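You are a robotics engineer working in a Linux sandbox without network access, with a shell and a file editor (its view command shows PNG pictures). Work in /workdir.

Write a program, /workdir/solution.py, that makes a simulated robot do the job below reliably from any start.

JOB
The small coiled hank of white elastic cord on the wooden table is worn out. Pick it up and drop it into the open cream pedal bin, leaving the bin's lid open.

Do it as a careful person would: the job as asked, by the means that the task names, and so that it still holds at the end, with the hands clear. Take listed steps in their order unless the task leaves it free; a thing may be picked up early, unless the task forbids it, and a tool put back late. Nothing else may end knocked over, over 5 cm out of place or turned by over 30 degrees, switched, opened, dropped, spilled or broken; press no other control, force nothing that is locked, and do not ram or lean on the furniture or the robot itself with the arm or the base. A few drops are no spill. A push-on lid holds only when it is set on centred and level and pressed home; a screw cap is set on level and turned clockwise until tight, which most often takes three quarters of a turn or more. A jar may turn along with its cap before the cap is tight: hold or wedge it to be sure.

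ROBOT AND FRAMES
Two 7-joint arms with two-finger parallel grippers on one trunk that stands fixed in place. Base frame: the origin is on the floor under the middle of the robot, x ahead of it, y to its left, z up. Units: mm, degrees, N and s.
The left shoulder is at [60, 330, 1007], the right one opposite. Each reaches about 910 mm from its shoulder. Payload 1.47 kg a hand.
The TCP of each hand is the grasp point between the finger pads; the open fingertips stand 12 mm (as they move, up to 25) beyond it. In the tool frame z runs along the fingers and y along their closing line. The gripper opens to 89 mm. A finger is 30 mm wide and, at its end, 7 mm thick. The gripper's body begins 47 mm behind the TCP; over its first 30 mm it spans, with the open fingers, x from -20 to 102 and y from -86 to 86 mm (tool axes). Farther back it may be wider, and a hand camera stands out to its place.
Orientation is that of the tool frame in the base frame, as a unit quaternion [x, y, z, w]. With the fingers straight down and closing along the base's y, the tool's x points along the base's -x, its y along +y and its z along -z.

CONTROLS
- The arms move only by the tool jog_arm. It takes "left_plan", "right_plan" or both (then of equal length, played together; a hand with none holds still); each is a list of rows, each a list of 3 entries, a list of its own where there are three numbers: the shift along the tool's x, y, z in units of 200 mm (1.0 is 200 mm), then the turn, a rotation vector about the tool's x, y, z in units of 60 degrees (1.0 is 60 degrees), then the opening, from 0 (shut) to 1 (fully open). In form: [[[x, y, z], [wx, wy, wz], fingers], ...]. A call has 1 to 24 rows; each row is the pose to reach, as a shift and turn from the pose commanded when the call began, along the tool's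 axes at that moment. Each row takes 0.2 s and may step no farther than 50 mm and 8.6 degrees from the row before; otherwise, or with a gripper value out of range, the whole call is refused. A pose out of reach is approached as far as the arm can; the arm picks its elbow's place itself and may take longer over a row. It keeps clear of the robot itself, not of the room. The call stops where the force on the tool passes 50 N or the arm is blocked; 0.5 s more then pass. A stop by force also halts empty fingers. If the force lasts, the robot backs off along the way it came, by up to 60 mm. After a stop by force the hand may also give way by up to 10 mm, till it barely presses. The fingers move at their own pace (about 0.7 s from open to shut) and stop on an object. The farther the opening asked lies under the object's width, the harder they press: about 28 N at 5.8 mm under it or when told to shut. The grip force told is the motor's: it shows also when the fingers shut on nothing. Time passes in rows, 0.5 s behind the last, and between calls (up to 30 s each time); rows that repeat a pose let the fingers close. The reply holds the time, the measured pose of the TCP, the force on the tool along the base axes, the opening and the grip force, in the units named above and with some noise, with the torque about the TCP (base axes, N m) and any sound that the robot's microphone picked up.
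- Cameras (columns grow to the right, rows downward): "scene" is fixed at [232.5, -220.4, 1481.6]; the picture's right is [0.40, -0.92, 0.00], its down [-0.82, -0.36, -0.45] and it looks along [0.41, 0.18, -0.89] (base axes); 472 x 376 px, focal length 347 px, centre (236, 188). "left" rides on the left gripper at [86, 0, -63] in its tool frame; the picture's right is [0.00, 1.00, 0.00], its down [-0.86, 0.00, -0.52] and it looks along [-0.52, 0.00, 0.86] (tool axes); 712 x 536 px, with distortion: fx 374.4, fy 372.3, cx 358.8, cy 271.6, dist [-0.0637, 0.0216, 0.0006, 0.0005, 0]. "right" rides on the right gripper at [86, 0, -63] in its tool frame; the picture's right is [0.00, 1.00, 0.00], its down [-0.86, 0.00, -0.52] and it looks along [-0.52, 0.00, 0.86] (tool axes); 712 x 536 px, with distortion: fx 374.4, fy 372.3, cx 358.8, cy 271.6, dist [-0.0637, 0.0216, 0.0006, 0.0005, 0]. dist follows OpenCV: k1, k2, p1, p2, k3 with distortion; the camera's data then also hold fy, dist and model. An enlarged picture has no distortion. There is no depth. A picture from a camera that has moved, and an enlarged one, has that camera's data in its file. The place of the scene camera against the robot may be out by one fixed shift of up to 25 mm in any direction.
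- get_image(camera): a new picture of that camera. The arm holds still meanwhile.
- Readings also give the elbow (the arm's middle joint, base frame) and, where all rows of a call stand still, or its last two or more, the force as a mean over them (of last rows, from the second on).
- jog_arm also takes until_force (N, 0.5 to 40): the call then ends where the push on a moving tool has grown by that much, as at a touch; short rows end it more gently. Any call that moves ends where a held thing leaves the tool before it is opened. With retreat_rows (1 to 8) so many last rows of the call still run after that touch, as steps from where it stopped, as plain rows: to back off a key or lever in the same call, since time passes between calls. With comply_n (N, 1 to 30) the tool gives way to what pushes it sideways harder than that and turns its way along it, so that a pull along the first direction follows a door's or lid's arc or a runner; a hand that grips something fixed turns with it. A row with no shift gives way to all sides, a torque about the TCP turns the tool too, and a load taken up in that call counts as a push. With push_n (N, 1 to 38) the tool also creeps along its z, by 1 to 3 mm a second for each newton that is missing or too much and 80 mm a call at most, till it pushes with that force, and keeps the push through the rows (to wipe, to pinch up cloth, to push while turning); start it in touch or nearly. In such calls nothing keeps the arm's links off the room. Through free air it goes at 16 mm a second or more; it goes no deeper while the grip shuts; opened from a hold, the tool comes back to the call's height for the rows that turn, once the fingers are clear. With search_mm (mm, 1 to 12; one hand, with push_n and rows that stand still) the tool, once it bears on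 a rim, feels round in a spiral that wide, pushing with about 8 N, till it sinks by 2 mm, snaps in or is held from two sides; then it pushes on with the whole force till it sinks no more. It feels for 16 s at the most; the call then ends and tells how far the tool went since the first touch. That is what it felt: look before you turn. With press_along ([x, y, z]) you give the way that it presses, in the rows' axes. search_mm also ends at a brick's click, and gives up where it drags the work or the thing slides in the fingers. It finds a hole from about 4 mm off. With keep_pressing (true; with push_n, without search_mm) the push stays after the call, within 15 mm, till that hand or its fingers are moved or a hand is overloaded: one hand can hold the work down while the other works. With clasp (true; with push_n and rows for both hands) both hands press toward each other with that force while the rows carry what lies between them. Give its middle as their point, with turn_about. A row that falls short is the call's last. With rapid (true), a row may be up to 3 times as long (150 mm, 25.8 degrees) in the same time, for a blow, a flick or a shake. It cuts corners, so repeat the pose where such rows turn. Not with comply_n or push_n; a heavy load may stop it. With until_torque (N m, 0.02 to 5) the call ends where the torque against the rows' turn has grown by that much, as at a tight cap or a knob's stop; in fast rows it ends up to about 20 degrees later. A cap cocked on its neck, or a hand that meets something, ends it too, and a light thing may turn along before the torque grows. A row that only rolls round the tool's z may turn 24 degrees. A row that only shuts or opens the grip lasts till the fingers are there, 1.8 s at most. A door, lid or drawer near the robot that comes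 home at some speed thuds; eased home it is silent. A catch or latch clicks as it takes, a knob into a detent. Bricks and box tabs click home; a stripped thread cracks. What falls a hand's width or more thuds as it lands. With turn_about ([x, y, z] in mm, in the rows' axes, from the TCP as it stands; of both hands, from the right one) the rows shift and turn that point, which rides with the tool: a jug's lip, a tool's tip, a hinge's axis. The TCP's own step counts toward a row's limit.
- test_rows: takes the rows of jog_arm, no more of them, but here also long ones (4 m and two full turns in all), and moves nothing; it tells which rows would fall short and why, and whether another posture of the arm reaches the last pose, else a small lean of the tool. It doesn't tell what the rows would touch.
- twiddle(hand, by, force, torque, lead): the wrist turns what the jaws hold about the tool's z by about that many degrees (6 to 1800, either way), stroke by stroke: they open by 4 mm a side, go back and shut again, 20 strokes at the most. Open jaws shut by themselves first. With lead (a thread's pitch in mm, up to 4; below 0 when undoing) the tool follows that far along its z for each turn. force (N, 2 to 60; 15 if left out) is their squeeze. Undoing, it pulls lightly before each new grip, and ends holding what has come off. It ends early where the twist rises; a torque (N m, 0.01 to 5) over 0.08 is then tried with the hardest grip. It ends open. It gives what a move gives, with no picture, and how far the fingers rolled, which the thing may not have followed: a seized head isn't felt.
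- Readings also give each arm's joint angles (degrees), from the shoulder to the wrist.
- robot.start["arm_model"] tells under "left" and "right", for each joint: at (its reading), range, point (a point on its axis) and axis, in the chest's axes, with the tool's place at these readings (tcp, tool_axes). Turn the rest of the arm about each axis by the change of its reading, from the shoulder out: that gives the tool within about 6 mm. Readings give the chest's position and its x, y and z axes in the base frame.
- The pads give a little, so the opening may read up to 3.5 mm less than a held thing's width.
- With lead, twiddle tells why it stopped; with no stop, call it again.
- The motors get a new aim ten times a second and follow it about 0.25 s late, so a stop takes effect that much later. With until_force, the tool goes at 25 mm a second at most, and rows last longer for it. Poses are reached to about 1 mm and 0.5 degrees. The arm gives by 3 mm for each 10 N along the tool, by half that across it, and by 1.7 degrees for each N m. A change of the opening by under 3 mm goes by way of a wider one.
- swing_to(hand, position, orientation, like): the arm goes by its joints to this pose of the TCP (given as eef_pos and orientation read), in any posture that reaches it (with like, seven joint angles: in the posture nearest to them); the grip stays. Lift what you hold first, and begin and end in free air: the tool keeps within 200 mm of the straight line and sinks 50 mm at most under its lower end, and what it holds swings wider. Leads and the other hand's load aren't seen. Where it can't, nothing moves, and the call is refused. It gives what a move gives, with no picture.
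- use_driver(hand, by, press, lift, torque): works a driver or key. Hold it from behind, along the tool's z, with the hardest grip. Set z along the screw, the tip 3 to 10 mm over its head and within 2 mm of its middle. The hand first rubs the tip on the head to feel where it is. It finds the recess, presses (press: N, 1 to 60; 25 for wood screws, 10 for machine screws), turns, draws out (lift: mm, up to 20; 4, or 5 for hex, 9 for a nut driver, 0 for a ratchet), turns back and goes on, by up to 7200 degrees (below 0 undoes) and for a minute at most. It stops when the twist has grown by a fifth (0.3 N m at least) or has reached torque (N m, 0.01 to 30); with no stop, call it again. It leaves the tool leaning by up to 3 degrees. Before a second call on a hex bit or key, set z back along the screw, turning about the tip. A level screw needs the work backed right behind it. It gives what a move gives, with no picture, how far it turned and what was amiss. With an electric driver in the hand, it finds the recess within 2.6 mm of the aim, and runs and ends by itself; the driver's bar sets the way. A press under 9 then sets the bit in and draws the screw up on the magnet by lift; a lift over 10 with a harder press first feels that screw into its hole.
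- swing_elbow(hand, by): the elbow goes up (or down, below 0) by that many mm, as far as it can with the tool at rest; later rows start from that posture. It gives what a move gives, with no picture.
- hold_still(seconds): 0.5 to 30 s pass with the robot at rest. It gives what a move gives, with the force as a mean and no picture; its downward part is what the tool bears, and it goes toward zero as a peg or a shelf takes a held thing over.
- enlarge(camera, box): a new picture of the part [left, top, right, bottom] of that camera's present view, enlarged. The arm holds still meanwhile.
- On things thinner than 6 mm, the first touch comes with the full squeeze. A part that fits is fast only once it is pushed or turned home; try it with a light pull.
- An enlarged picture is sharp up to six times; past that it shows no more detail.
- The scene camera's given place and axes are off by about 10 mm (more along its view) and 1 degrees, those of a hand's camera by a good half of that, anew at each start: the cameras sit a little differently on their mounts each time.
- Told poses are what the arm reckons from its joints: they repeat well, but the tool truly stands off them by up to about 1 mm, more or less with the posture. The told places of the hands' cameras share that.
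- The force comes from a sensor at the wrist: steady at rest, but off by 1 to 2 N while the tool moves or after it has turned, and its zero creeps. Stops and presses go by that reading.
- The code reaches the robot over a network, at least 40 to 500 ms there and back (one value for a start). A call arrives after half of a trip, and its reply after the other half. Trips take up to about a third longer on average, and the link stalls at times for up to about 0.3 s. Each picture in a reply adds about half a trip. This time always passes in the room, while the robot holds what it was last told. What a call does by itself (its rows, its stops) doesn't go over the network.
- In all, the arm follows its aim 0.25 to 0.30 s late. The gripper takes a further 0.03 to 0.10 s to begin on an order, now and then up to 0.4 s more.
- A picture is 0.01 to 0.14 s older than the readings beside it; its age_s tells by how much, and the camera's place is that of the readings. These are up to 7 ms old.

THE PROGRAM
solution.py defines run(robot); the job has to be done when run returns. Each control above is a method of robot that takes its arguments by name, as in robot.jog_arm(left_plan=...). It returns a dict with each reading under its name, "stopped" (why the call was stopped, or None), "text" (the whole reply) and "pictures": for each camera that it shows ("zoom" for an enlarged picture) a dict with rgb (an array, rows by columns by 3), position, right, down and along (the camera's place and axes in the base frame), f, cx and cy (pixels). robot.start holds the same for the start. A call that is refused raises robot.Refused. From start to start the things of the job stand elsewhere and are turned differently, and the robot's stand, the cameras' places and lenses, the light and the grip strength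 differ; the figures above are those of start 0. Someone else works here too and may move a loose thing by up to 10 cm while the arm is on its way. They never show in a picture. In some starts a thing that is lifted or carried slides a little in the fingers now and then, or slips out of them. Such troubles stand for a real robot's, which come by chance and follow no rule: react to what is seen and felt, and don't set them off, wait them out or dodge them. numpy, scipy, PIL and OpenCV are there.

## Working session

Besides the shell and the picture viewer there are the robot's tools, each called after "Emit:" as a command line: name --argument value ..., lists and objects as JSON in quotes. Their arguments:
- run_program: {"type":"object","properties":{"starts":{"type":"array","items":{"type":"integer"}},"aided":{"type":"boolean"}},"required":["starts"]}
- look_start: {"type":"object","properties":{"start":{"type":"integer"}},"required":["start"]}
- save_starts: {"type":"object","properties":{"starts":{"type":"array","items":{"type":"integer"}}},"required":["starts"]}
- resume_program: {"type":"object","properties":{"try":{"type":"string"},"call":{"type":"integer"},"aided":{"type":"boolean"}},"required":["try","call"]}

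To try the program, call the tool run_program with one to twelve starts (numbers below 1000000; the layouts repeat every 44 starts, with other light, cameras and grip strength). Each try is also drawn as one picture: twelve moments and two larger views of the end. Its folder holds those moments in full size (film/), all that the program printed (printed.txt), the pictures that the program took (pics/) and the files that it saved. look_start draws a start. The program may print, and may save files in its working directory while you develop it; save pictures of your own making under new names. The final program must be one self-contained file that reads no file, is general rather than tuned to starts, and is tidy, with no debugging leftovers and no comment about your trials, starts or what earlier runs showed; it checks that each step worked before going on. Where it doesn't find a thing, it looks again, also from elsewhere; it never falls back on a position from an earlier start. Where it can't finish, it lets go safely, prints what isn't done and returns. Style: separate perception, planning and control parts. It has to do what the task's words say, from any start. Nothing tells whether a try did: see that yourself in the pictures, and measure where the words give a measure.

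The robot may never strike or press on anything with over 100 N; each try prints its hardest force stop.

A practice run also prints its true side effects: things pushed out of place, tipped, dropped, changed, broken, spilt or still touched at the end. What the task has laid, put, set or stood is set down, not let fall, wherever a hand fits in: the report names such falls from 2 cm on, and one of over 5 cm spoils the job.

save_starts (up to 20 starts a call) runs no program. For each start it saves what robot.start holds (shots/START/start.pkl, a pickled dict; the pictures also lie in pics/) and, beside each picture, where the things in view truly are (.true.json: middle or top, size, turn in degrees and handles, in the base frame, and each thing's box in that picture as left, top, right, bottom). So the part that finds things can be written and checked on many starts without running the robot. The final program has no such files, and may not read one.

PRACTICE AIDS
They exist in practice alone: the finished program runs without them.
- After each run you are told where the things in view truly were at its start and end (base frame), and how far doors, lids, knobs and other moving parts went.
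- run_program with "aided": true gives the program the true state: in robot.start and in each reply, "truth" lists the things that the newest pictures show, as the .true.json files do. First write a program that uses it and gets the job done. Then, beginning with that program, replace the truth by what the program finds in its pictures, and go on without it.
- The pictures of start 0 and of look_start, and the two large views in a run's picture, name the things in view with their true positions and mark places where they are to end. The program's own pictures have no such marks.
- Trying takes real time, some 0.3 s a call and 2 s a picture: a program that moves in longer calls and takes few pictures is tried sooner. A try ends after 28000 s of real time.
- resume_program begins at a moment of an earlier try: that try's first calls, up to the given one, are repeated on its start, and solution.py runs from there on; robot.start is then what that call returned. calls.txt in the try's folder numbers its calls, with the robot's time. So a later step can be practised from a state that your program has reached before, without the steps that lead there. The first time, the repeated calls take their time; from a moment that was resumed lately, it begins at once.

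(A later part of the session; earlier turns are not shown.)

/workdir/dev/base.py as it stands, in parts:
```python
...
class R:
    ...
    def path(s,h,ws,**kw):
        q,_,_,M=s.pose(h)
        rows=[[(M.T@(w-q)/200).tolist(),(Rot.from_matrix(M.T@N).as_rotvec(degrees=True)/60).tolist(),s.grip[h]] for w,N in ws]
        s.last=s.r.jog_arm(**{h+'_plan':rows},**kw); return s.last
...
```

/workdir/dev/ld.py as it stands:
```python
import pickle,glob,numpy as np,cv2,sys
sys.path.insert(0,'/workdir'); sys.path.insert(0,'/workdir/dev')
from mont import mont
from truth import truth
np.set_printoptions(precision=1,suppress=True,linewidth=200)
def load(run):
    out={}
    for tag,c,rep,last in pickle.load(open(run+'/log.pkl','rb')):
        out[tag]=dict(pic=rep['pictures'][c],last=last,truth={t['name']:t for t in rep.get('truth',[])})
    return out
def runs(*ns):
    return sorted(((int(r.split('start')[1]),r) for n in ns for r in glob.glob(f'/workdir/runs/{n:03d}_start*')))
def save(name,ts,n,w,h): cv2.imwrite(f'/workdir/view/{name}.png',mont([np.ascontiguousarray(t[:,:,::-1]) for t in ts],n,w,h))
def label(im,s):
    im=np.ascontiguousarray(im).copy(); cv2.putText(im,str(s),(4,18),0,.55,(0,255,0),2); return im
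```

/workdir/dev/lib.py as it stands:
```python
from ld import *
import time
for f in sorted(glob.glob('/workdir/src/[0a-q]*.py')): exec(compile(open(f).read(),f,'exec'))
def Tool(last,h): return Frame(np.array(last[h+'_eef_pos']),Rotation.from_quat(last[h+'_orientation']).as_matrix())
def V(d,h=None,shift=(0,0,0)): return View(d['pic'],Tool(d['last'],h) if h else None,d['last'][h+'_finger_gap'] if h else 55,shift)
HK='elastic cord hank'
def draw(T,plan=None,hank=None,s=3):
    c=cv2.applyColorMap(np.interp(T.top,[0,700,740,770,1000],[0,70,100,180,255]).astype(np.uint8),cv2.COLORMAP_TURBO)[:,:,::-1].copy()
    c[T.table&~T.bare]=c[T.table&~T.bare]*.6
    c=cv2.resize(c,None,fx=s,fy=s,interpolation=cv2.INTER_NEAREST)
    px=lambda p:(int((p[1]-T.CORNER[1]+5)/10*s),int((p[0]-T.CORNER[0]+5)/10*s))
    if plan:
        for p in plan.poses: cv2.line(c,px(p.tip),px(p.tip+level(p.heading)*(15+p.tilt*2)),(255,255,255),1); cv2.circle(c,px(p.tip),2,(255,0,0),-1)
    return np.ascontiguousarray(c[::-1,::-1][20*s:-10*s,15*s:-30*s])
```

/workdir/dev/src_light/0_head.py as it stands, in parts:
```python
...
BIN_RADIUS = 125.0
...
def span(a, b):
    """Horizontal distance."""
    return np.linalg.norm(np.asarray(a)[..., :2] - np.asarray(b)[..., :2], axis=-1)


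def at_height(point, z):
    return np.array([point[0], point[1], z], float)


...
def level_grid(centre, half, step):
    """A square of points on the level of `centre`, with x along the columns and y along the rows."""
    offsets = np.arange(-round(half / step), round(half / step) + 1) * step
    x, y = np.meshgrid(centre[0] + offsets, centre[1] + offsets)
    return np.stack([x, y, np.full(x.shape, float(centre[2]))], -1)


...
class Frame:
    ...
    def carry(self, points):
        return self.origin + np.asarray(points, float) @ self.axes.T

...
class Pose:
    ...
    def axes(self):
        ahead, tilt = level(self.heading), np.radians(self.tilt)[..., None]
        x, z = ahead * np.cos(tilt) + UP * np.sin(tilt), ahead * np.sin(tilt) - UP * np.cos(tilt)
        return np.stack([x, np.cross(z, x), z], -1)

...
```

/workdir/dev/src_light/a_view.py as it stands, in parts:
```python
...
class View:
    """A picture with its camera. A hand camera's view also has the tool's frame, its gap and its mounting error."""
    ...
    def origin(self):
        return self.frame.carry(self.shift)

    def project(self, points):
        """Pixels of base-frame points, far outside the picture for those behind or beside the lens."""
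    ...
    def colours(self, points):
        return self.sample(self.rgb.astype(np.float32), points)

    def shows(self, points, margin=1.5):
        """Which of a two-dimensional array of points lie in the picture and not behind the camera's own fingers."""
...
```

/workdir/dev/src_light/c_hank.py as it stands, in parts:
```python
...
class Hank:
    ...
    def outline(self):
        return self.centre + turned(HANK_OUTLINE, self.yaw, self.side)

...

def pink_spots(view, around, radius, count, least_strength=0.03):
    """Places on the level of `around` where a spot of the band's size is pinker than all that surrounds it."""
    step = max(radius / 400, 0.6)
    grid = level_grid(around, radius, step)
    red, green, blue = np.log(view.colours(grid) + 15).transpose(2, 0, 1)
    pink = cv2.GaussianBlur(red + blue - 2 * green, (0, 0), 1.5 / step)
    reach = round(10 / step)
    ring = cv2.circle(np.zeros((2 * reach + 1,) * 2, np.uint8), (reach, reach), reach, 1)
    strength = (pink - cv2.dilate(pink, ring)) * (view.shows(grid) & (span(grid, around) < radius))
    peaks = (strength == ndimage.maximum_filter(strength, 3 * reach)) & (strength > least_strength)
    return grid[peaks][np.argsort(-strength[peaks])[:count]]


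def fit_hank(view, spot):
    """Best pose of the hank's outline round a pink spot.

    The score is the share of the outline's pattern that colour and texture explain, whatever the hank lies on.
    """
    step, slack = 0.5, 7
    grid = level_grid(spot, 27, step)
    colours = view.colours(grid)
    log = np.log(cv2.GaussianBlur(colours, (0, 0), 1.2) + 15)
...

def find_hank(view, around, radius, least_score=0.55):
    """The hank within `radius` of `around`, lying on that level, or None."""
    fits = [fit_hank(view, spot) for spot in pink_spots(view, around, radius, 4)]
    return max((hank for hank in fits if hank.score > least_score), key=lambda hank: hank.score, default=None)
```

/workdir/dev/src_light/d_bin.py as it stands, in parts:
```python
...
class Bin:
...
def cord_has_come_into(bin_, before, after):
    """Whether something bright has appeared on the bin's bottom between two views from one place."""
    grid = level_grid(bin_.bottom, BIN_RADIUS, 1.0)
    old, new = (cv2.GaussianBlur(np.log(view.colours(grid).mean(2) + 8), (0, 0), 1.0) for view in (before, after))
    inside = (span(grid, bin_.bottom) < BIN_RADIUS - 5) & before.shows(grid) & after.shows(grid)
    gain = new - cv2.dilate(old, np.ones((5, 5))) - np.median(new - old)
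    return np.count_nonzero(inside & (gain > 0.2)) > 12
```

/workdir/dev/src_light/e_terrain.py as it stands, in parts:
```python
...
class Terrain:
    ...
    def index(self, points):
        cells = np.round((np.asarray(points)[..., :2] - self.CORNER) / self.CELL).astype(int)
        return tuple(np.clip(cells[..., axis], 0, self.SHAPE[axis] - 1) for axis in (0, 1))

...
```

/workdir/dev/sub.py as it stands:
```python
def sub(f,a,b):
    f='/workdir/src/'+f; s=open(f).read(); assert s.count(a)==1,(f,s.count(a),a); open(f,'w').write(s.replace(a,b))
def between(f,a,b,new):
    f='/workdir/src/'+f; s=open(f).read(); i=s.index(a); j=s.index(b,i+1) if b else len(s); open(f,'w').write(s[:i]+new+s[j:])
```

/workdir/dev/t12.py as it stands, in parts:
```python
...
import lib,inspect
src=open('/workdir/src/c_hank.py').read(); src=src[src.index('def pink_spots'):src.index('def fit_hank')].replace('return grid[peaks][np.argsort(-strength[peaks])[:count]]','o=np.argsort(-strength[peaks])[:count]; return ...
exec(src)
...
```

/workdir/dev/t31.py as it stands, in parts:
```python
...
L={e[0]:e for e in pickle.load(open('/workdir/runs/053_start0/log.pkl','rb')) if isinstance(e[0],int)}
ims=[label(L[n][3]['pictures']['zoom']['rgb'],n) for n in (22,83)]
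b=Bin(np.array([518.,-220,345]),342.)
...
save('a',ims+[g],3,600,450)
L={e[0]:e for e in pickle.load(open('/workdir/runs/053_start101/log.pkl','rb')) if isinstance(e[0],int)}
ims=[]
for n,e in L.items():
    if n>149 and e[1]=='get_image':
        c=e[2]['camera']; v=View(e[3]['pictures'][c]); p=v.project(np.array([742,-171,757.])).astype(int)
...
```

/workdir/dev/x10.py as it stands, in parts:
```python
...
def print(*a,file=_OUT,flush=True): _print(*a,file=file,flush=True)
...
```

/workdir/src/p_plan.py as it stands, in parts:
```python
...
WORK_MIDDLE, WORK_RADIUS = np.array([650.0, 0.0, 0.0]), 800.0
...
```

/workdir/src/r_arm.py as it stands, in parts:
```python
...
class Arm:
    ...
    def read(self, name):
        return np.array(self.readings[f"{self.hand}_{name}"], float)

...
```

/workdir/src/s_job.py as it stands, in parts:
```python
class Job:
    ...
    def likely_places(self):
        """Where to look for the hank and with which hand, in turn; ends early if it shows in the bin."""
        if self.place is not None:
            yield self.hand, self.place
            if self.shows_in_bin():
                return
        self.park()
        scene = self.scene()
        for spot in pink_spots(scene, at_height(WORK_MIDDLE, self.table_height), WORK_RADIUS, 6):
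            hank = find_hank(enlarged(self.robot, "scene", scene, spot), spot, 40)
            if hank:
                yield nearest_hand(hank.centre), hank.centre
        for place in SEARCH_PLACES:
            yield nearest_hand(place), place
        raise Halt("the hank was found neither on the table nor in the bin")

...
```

View /workdir/view/a.png

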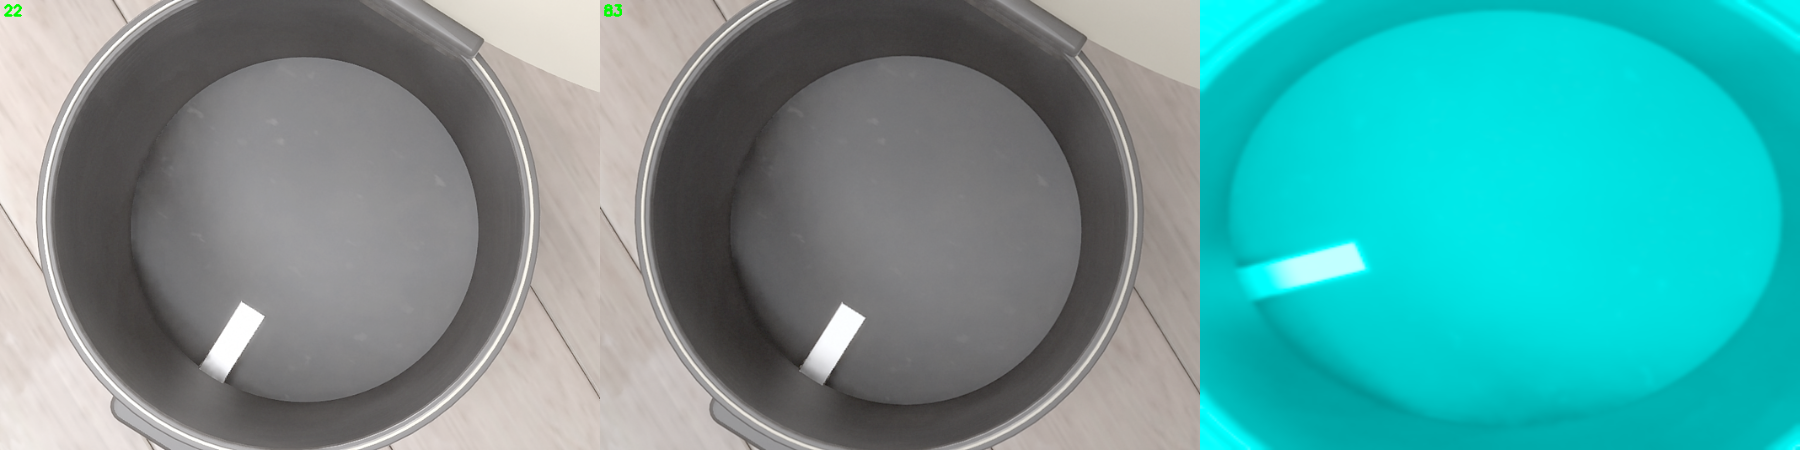

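View /workdir/view/b.png

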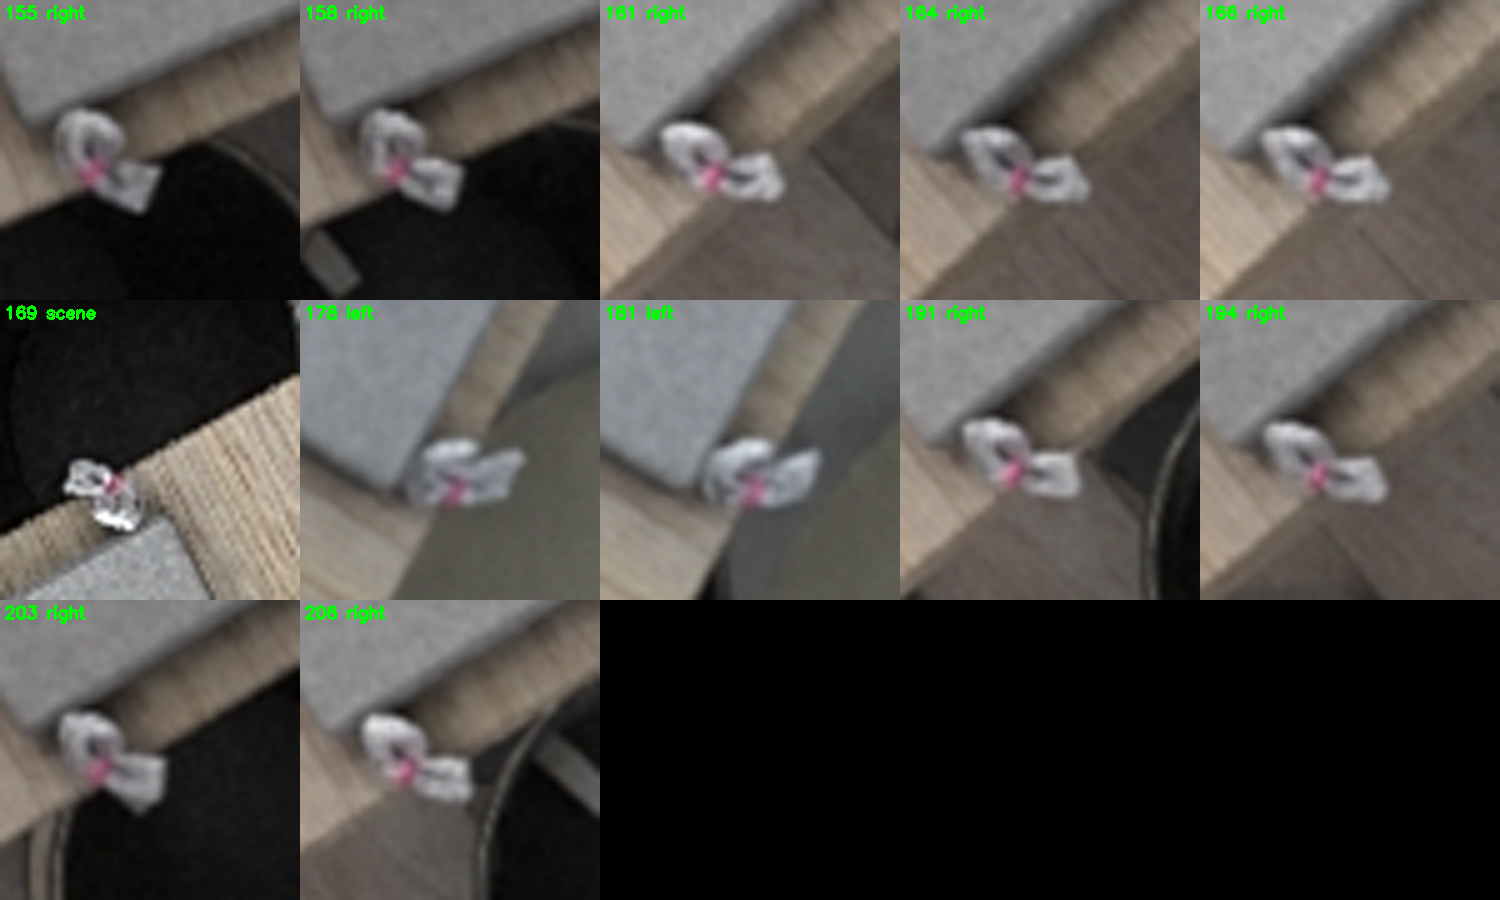

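```bash
cd /workdir/dev && cat > t32.py <<'E'
from lib import *
for run,pos,n0 in (('053_start101',(742,-171,757.),149),('054_start21',(859,-41,754.),0)):
    L={e[0]:e for e in pickle.load(open(f'/workdir/runs/{run}/log.pkl','rb')) if isinstance(e[0],int)}
    ims=[]
    for n,e in L.items():
        if n>n0 and e[1] in('get_image','enlarge'):
            c=e[2]['camera']; v=View(list(e[3]['pictures'].values())[0]); p=v.project(np.array(pos)).astype(int)
            if 30<p[0]<v.size[0]-30 and 30<p[1]<v.size[1]-30:
                sp=pink_spots(v,np.array(pos),400 if e[1]=='get_image' else 40,4)
                f=[fit_hank(v,s) for s in sp]
                print(run,n,e[1],c,[(int(span(h.centre,pos)),round(h.score,2),round(h.yaw),h.side) for h in f])
                ims.append(label(cv2.resize(v.rgb[p[1]-30:p[1]+30,p[0]-30:p[0]+30],(300,300),interpolation=cv2.INTER_CUBIC),f'{n} {c}'))
    save('b',ims[-10:],5,300,300)
E
python t32.py; grep -l "cord_has_come_into.*True" ../runs/*/trace.txt; grep -c "cord_has_come_into" ../runs/*/trace.txt | grep -v ":0" | wc -l
```

```text
053_start101 155 get_image right [(9, 0.42, 262, -1), (111, 0.24, 152, -1), (99, 0.24, 314, -1), (82, 0.22, 232, -1)]
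053_start101 158 get_image right [(8, 0.45, 268, -1), (122, 0.27, 102, 1), (97, 0.23, 88, -1), (82, 0.21, 178, -1)]
053_start101 161 get_image right [(8, 0.54, 32, 1), (331, 0.15, 106, 1), (153, 0.23, 254, 1), (72, 0.28, 322, 1)]
053_start101 164 get_image right [(7, 0.52, 266, -1), (156, 0.25, 244, 1), (337, 0.18, 352, -1), (315, 0.26, 196, -1)]
053_start101 166 get_image right [(8, 0.52, 266, -1), (164, 0.23, 86, 1), (107, 0.25, 212, -1), (153, 0.16, 108, -1)]
053_start101 169 get_image scene [(21, 0.45, 262, -1), (115, 0.18, 328, 1), (77, 0.23, 302, -1), (90, 0.09, 246, -1)]
053_start101 170 enlarge scene [(19, 0.55, 40, 1)]
053_start101 178 get_image left [(4, 0.39, 30, 1)]
053_start101 181 get_image left [(3, 0.39, 44, 1), (64, 0.36, 106, 1), (358, 0.35, 118, -1)]
053_start101 191 get_image right [(8, 0.48, 36, 1), (381, 0.28, 308, -1), (114, 0.25, 238, 1), (346, 0.39, 342, 1)]
053_start101 194 get_image right [(9, 0.49, 32, 1), (163, 0.22, 326, 1), (75, 0.25, 62, -1), (251, 0.22, 82, 1)]
053_start101 203 get_image right [(9, 0.41, 32, 1), (31, 0.11, 290, -1), (72, 0.24, 256, 1), (71, 0.17, 212, -1)]
053_start101 206 get_image right [(8, 0.47, 40, 1), (335, 0.15, 134, 1), (63, 0.19, 8, 1), (64, 0.22, 76, -1)]
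054_start21 326 get_image left [(12, 0.47, 146, 1), (395, 0.26, 104, -1), (337, 0.11, 96, -1), (351, 0.13, 18, 1)]
054_start21 329 get_image left [(11, 0.45, 146, 1), (394, 0.25, 104, -1), (328, 0.16, 168, -1), (356, 0.22, 8, 1)]
054_start21 345 get_image right [(7, 0.44, 64, -1), (337, 0.25, 218, 1), (250, 0.32, 272, -1), (255, 0.21, 212, -1)]
054_start21 348 get_image right [(11, 0.43, 148, 1), (269, 0.19, 94, 1), (289, 0.26, 62, -1), (389, 0.3, 234, -1)]
054_start21 357 get_image left [(9, 0.45, 144, 1), (395, 0.25, 104, -1), (332, 0.23, 74, 1), (364, 0.24, 302, -1)]
054_start21 360 get_image left [(9, 0.43, 54, -1), (395, 0.25, 104, -1), (289, 0.17, 14, -1), (329, 0.27, 44, -1)]
054_start21 370 get_image right [(9, 0.4, 148, 1), (320, 0.07, 42, 1), (354, 0.16, 108, 1), (360, 0.24, 282, -1)]
054_start21 373 get_image right [(9, 0.42, 148, 1), (351, 0.15, 344, 1), (332, 0.16, 288, 1), (361, 0.19, 168, -1)]
../runs/053_start0/trace.txt
7
```

View /workdir/view/b.png

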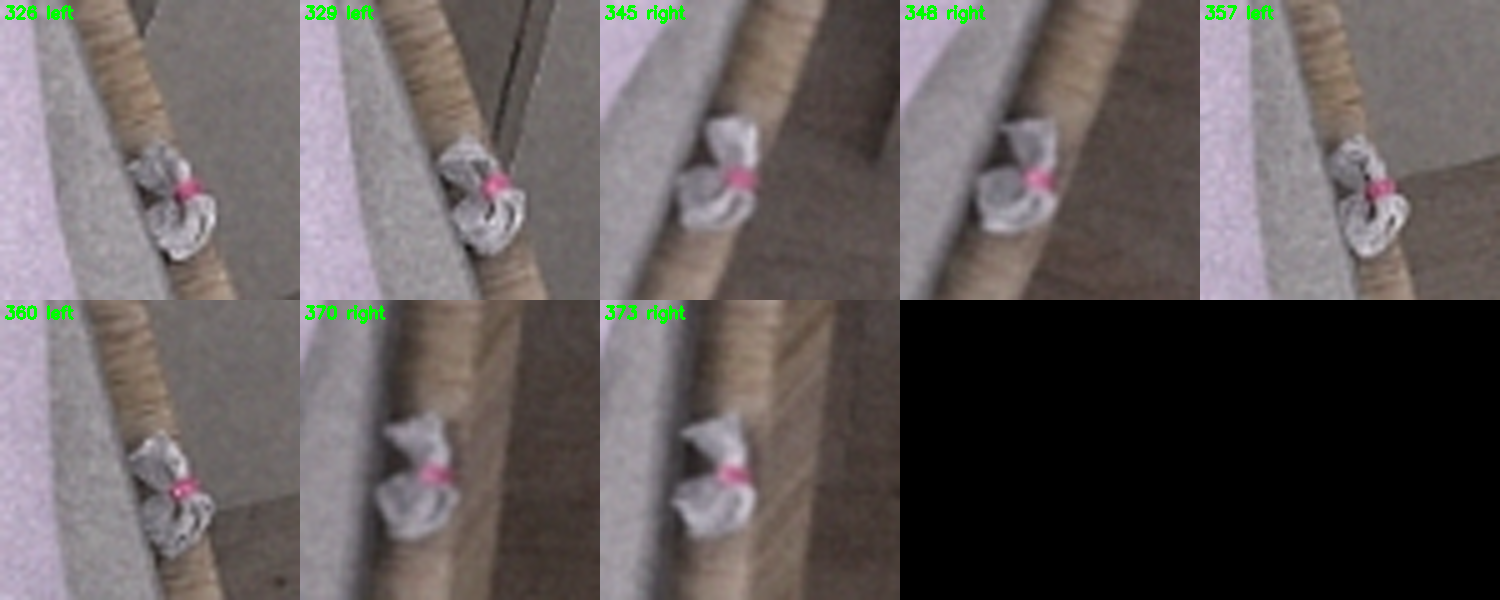

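```bash
cd /workdir/dev && nproc && du -sh ../runs && cat > t33.py <<'E'
from lib import *
from multiprocessing import Pool
cv2.setNumThreads(1)
def pink2(view, around, radius, count, least_strength=0.03):
    step = max(radius / 400, 0.6)
    grid = level_grid(around, radius, step)
    red, green, blue = np.log(view.colours(grid) + 15).transpose(2, 0, 1)
    pink = cv2.GaussianBlur(red + blue - 2 * green, (0, 0), 1.5 / step)
    reach = round(10 / step)
    ring = cv2.circle(np.zeros((2 * reach + 1,) * 2, np.uint8), (reach, reach), reach, 1)
    strength = (pink - cv2.dilate(pink, ring)) * (view.shows(grid) & (span(grid, around) < radius))
    peaks = (strength == ndimage.maximum_filter(strength, 3 * reach)) & (strength > least_strength)
    o=np.argsort(-strength[peaks])[:count]
    return zip(grid[peaks][o],strength[peaks][o])
def do(run):
    out=[]
    try: L=[e for e in pickle.load(open(run+'/log.pkl','rb')) if isinstance(e[0],int)]
    except Exception as e: return out
    L=[e for e in L if e[1]=='get_image' and e[2]['camera']!='scene' and e[4][e[2]['camera']+'_eef_pos'][2]>1000][1::2][:14]
    for e in L:
        h=e[2]['camera']; v=View(e[3]['pictures'][h],Tool(e[4],h),e[4][h+'_finger_gap'])
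        for s,st in pink2(v,at_height(v.origin,753),400,4):
            f=fit_hank(v,s); p=v.project(s).astype(int)
            crop=cv2.getRectSubPix(v.rgb,(50,50),(float(p[0]),float(p[1])))
            out.append((run.split('/')[-1],e[0],s,st,f.score,crop))
    return out
rs=[r for n in (43,44,45,46,53,54,56) for _,r in runs(n)]
print(len(rs))
with Pool(4) as p: R=sum(p.map(do,rs),[])
pickle.dump(R,open('t33.pkl','wb')); print(len(R))
E
time python t33.py
```

```text
2
8.2G	../runs
54
1215
real	2m15.793s
user	4m15.039s
sys	0m10.361s
```

```bash
cd /workdir/dev && cat > t34.py <<'E'
from lib import *
R=pickle.load(open('t33.pkl','rb'))
st=np.array([r[3] for r in R]); sc=np.array([r[4] for r in R])
im=np.full((700,900,3),255,np.uint8)
for a,b in zip(st,sc): cv2.circle(im,(int(a*700)+20,int(680-b*700)),2,(200,0,0),-1)
for t in np.arange(0,1.21,.1):
    cv2.putText(im,f'{t:.1f}',(int(t*700)+10,698),0,.4,(0,0,0)); cv2.putText(im,f'{t:.1f}',(0,int(684-t*700)),0,.4,(0,0,0))
save('a',[im],1,900,700)
sel=[r for r in R if r[4]<.6 and r[4]+r[3]>.55]
sel.sort(key=lambda r:-(r[3]+r[4])); print(len(sel))
save('b',[label(cv2.resize(r[5],(150,150),interpolation=cv2.INTER_CUBIC),f'{r[3]:.2f} {r[4]:.2f}') for r in sel[:60]],10,150,150)
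E
python t34.py
```

```text
21
```

View /workdir/view/a.png

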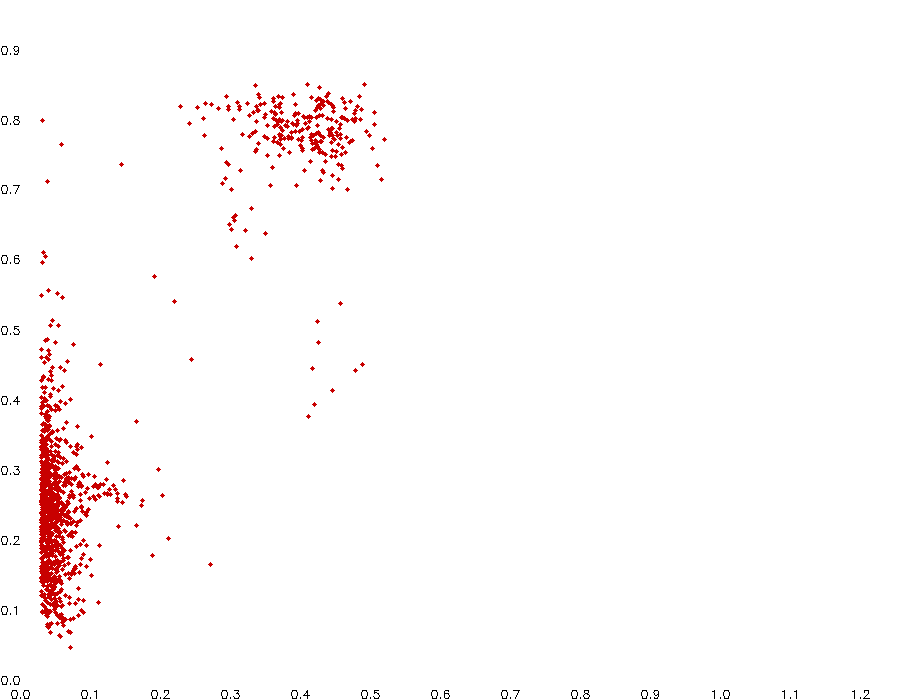

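View /workdir/view/b.png

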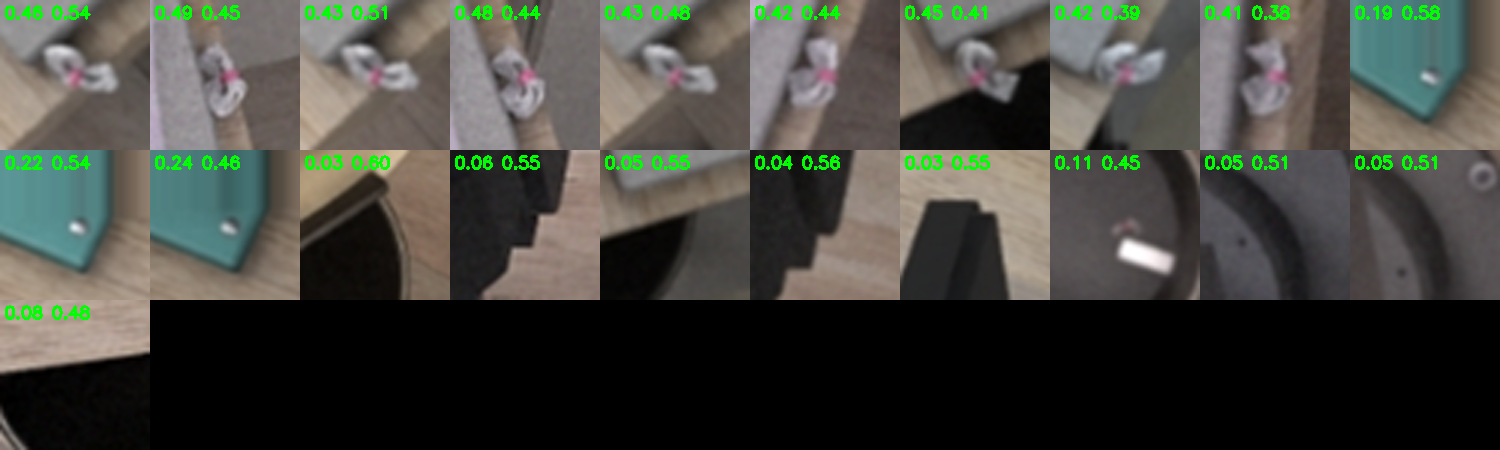

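```bash
cd /workdir/dev && cat > t34.py <<'E'
from lib import *
R=pickle.load(open('t33.pkl','rb'))
sel=[r for r in R if r[4]>.55 and r[3]<.3]
sel.sort(key=lambda r:r[3]); print(len(sel))
for r in sel[:16]: print(r[:5])
save('b',[label(cv2.resize(r[5],(150,150),interpolation=cv2.INTER_CUBIC),f'{r[3]:.2f} {r[4]:.2f}') for r in sel[:40]],10,150,150)
E
python t34.py
```

```text
27
('056_start107', 28, array([774.6, 259.3, 753. ]), np.float32(0.032145914), 0.7995685338973999)
('044_start95', 28, array([627.2, -56.6, 753. ]), np.float32(0.032486714), 0.5965863466262817)
('043_start72', 19, array([390.8,  30.4, 753. ]), np.float32(0.033195384), 0.611117959022522)
('056_start101', 41, array([ 733.6, -167. ,  753. ]), np.float32(0.036234822), 0.605061948299408)
('056_start101', 51, array([ 725.8, -166.9,  753. ]), np.float32(0.039466567), 0.7123252153396606)
('043_start69', 31, array([241.7, 391.6, 753. ]), np.float32(0.040002048), 0.5564346313476562)
('053_start101', 41, array([ 736.9, -168.6,  753. ]), np.float32(0.05329529), 0.5522031784057617)
('053_start21', 71, array([543.1,  58.4, 753. ]), np.float32(0.05957108), 0.7655752301216125)
('043_start72', 31, array([794.2, 123.6, 753. ]), np.float32(0.14449611), 0.7367448210716248)
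('043_start93', 96, array([1120.6,   78.9,  753. ]), np.float32(0.19247146), 0.5758458375930786)
('053_start3', 69, array([525.1, 452.1, 753. ]), np.float32(0.22877915), 0.8198265433311462)
('056_start100', 72, array([794.9, 240.1, 753. ]), np.float32(0.24163023), 0.7943718433380127)
('056_start89', 75, array([615.4, 221.6, 753. ]), np.float32(0.25409043), 0.8182656168937683)
('056_start89', 81, array([615.3, 221.9, 753. ]), np.float32(0.26282352), 0.8024231195449829)
('043_start73', 46, array([744.1,   6.4, 753. ]), np.float32(0.26369604), 0.7785224318504333)
('053_start3', 117, array([554.5, 267.6, 753. ]), np.float32(0.2649041), 0.8230757117271423)
```

View /workdir/view/b.png

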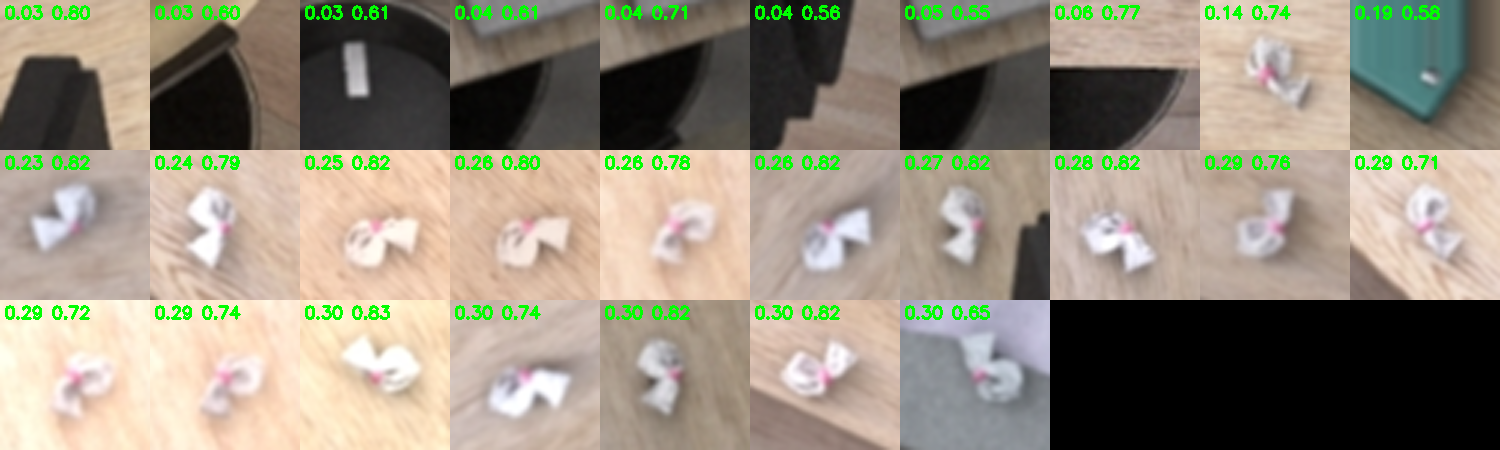

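```bash
cd /workdir/dev && cat > t33.py <<'E'
from lib import *
from multiprocessing import Pool
cv2.setNumThreads(1)
def pinkness(colours):
    return np.log(colours + 15.0) @ np.float32([1, -2, 1])
def pink2(view, around, radius, count, least_strength=0.03):
    step = max(radius / 400, 0.6)
    grid = level_grid(around, radius, step)
    pink = cv2.GaussianBlur(pinkness(view.colours(grid)), (0, 0), 1.5 / step)
    reach = round(10 / step)
    ring = cv2.circle(np.zeros((2 * reach + 1,) * 2, np.uint8), (reach, reach), reach, 1)
    usual = np.maximum(cv2.dilate(pink, ring), np.median(pinkness(view.rgb[::4,::4])))
    strength = (pink - usual) * (view.shows(grid) & (span(grid, around) < radius))
    peaks = (strength == ndimage.maximum_filter(strength, 3 * reach)) & (strength > least_strength)
    o=np.argsort(-strength[peaks])[:count]
    return zip(grid[peaks][o],strength[peaks][o])
def do(run):
    out=[]
    try: L=[e for e in pickle.load(open(run+'/log.pkl','rb')) if isinstance(e[0],int)]
    except Exception as e: return out
    jobs=[]
    over=[e for e in L if e[1]=='get_image' and e[2]['camera']!='scene' and e[4][e[2]['camera']+'_eef_pos'][2]>1000][1::2][:10]
    near=[e for e in L if e[1]=='get_image' and e[2]['camera']!='scene' and 740<e[4][e[2]['camera']+'_eef_pos'][2]<850 and e[4][e[2]['camera']+'_finger_gap']>50][:8]
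    sc=[e for e in L if e[1]=='enlarge' and e[2]['camera']=='scene']
    for kind,es in (('over',over),('near',near),('scene',sc)):
      for e in es:
        h=e[2]['camera']; pic=list(e[3]['pictures'].values())[0]
        v=View(pic,Tool(e[4],h),e[4][h+'_finger_gap']) if h!='scene' else View(pic)
        if kind=='over': c,r=at_height(v.origin,753),400
        elif kind=='near': c,r=at_height(Tool(e[4],h).carry((0,0,25)),753),45
        else:
            d=v.axes.T@np.r_[(v.size/2-v.centre)/v.focal,1]; c=v.origin+d*(753-v.origin[2])/d[2]; r=70
        for s,st in pink2(v,c,r,3,0.04):
            f=fit_hank(v,s)
            crop=v.colours(level_grid(s,35,.7)).astype(np.uint8)
            out.append((run.split('/')[-1],e[0],s,st,f.score,crop,kind))
    return out
rs=[r for n in (43,44,45,46,53,54,55,56) for _,r in runs(n)]
print(len(rs))
with Pool(2) as p: R=sum(p.map(do,rs),[])
pickle.dump(R,open('t33.pkl','wb')); print(len(R))
E
time python t33.py; cat > t34.py <<'E'
from lib import *
R=pickle.load(open('t33.pkl','rb'))
im=np.full((700,900,3),255,np.uint8)
for r in R: cv2.circle(im,(int(r[3]*700)+20,int(680-r[4]*700)),2,dict(over=(200,0,0),near=(0,150,0),scene=(0,0,255))[r[6]],-1)
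for t in np.arange(0,1.21,.1):
    cv2.putText(im,f'{t:.1f}',(int(t*700)+10,698),0,.4,(0,0,0)); cv2.putText(im,f'{t:.1f}',(0,int(684-t*700)),0,.4,(0,0,0))
save('a',[im],1,900,700)
sel=[r for r in R if .035<r[4]*r[3]<.16]
sel.sort(key=lambda r:r[3]*r[4]); print(len(sel))
save('b',[label(cv2.resize(r[5],(130,130),interpolation=cv2.INTER_CUBIC),f'{r[6][0]}{r[3]:.2f} {r[4]:.2f}') for r in sel[:60]],10,130,130)
E
python t34.py
```

```text
66
1121
19
real	2m26.764s
user	4m36.431s
sys	0m11.826s
```

View /workdir/view/a.png

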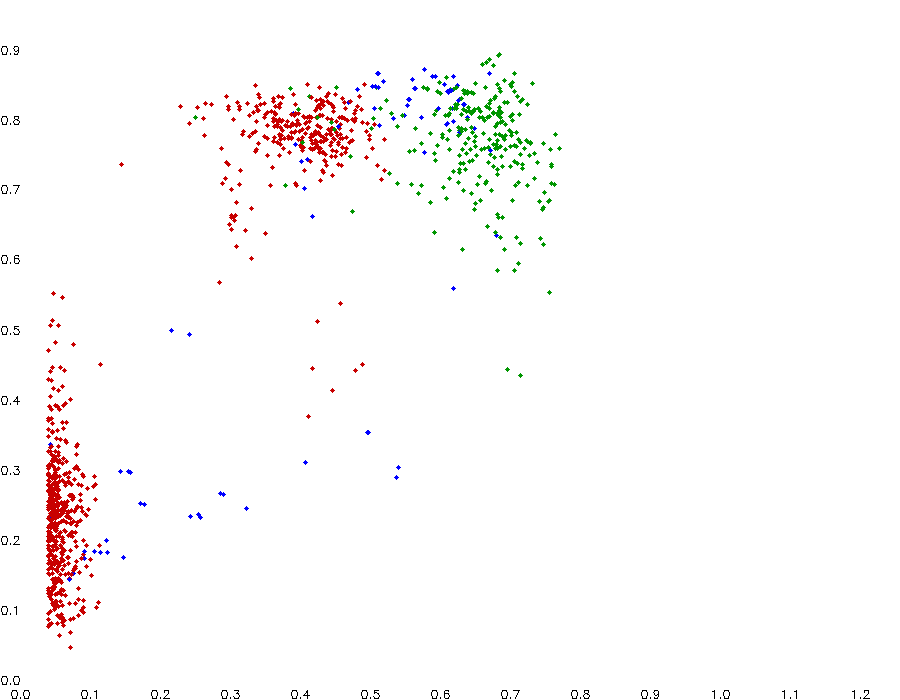

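View /workdir/view/b.png

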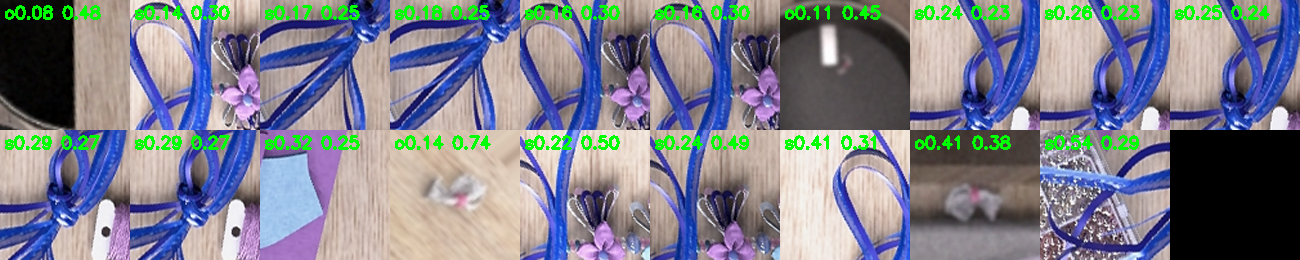

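```bash
cd /workdir && cat dev/sub.py && python - <<'E'
import sys; sys.path.insert(0,'dev')
from sub import *
between('src/c_hank.py','def pink_spots(','def fit_hank(','''def pinkness(colours):
    return np.log(colours + 15.0) @ np.float32([1, -2, 1])


def pink_spots(view, around, radius, count, least_strength):
    """Places and strengths of spots of the band's size, on the level of `around`, that are pinker than all round."""
    step = max(radius / 400, 0.6)
    grid = level_grid(around, radius, step)
    pink = cv2.GaussianBlur(pinkness(view.colours(grid)), (0, 0), 1.5 / step)
    reach = round(10 / step)
    ring = cv2.circle(np.zeros((2 * reach + 1,) * 2, np.uint8), (reach, reach), reach, 1)
    background = np.maximum(cv2.dilate(pink, ring), np.median(pinkness(view.rgb)))
    strength = (pink - background) * (view.shows(grid) & (span(grid, around) < radius))
    peaks = (strength == ndimage.maximum_filter(strength, 3 * reach)) & (strength > least_strength)
    return sorted(zip(grid[peaks], strength[peaks]), key=lambda spot: -spot[1])[:count]


''')
s=open('src/c_hank.py').read()
s=s[:s.index('def find_hank(')]+'''def find_hank(view, around, radius):
    """The hank within `radius` of `around`, lying on that level, or None; a vivid band makes up for a poor outline."""
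    fits = [(fit_hank(view, spot), strength) for spot, strength in pink_spots(view, around, radius, 4, 0.07)]
    hanks = [hank for hank, strength in fits if hank.score > (0.37 if strength > 0.36 else 0.55)]
    return max(hanks, key=lambda hank: hank.score, default=None)


'''
open('src/c_hank.py','w').write(s)
sub('src/s_job.py','for spot in pink_spots(scene, at_height(WORK_MIDDLE, self.table_height), WORK_RADIUS, 6):','for spot, _ in pink_spots(scene, at_height(WORK_MIDDLE, self.table_height), WORK_RADIUS, 6, 0.03):')
sub('src/d_bin.py','''    """Whether something bright has appeared on the bin's bottom between two views from one place."""''','''    """Whether something bright has appeared on the bin's bottom, off the shiny bar, between views from one place."""''')
sub('src/d_bin.py','''    gain = new - cv2.dilate(old, np.ones((5, 5))) - np.median(new - old)
    return np.count_nonzero(inside & (gain > 0.2)) > 12''','''    widened = cv2.dilate(old, np.ones((5, 5)))
    dull, gain = widened < np.median(old[inside]) + 0.4, new - widened - np.median(new - old)
    return np.count_nonzero(inside & dull & (gain > 0.2)) > 12''')
E
grep -n -A8 "def pink_spots" src/c_hank.py | head -5; cat > dev/t35.py <<'E'
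from lib import *
import re
from multiprocessing import Pool
def do(run):
    out=[]
    try: L={e[0]:e for e in pickle.load(open(run+'/log.pkl','rb')) if isinstance(e[0],int)}
    except Exception: return out
    T=open(run+'/trace.txt').read().split('\n'); before=None; b=None
    for i,l in enumerate(T):
        m=re.search(r'confirm_bin.*-> Bin\(\[([^]]*)\]',l)
        if m: b=Bin(np.array(m[1].split(),float)); before=None
        m=re.match(r'\s*#(\d+) enlarge \{.camera.: .(left|right)',l)
        if m and b:
            e=L[int(m[1])]; h=m[2]; v=View(e[3]['pictures']['zoom'],Tool(e[4],h),e[4][h+'_finger_gap'])
            if e[4][h+'_eef_pos'][2]<1000:
                out.append((run.split('/')[-1],m[1],'low',[round(float(s[1]),2) for s in pink_spots(v,b.bottom,BIN_RADIUS,2,0.03)],T[i+1].strip()[-5:])); continue
            if before is None: before=v; out.append((run.split('/')[-1],m[1],'empty',[round(float(s[1]),2) for s in pink_spots(v,b.bottom,BIN_RADIUS,1,0.03)])); continue
            grid = level_grid(b.bottom, BIN_RADIUS, 1.0)
            old, new = (cv2.GaussianBlur(np.log(view.colours(grid).mean(2) + 8), (0, 0), 1.0) for view in (before, v))
            inside = (span(grid, b.bottom) < BIN_RADIUS - 5) & before.shows(grid) & v.shows(grid)
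            widened = cv2.dilate(old, np.ones((5, 5)))
            dull, gain = widened < np.median(old[inside]) + 0.4, new - widened - np.median(new - old)
            out.append((run.split('/')[-1],m[1],'after',[round(float(s[1]),2) for s in pink_spots(v,b.bottom,BIN_RADIUS,1,0.03)],T[i+1].strip()[-5:],np.count_nonzero(inside & (gain > 0.2)),np.count_nonzero(inside & dull & (gain > 0.2))))
    return out
rs=[r for n in range(27,57) for _,r in runs(n) if glob.glob(r+'/trace.txt')]
with Pool(2) as p: R=sum(p.map(do,rs),[])
for r in R:
    if r[2]=='after': print(r)
print('low',sorted((r[3][:1] or [0])[0] for r in R if r[2]=='low'))
print([r for r in R if r[2]=='low' and ((r[3][:1] or [0])[0]>.18)!=(r[4]==' True')])
print('empty',sorted((r[3][:1] or [0])[0] for r in R if r[2]=='empty')[-10:])
E
cd dev && python t35.py
```

```text
def sub(f,a,b):
    f='/workdir/src/'+f; s=open(f).read(); assert s.count(a)==1,(f,s.count(a),a); open(f,'w').write(s.replace(a,b))
def between(f,a,b,new):
    f='/workdir/src/'+f; s=open(f).read(); i=s.index(a); j=s.index(b,i+1) if b else len(s); open(f,'w').write(s[:i]+new+s[j:])
36:def pink_spots(view, around, radius, count, least_strength=0.03):
37-    """Places on the level of `around` where a spot of the band's size is pinker than all that surrounds it."""
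38-    step = max(radius / 400, 0.6)
39-    grid = level_grid(around, radius, step)
40-    red, green, blue = np.log(view.colours(grid) + 15).transpose(2, 0, 1)Traceback (most recent call last):
  File "<stdin>", line 3, in <module>
  File "/workdir/dev/sub.py", line 4, in between
    f='/workdir/src/'+f; s=open(f).read(); i=s.index(a); j=s.index(b,i+1) if b else len(s); open(f,'w').write(s[:i]+new+s[j:])
                           ~~~~^^^
FileNotFoundError: [Errno 2] No such file or directory: '/workdir/src/src/c_hank.py'
multiprocessing.pool.RemoteTraceback: 
"""
Traceback (most recent call last):
  File "/workdir/dev/t35.py", line 14, in do
    e=L[int(m[1])]; h=m[2]; v=View(e[3]['pictures']['zoom'],Tool(e[4],h),e[4][h+'_finger_gap'])
      ~^^^^^^^^^^^
KeyError: 22
"""

The above exception was the direct cause of the following exception:

Traceback (most recent call last):
  File "/workdir/dev/t35.py", line 26, in <module>
    with Pool(2) as p: R=sum(p.map(do,rs),[])
                             ~~~~~^^^^^^^
KeyError: 22
```

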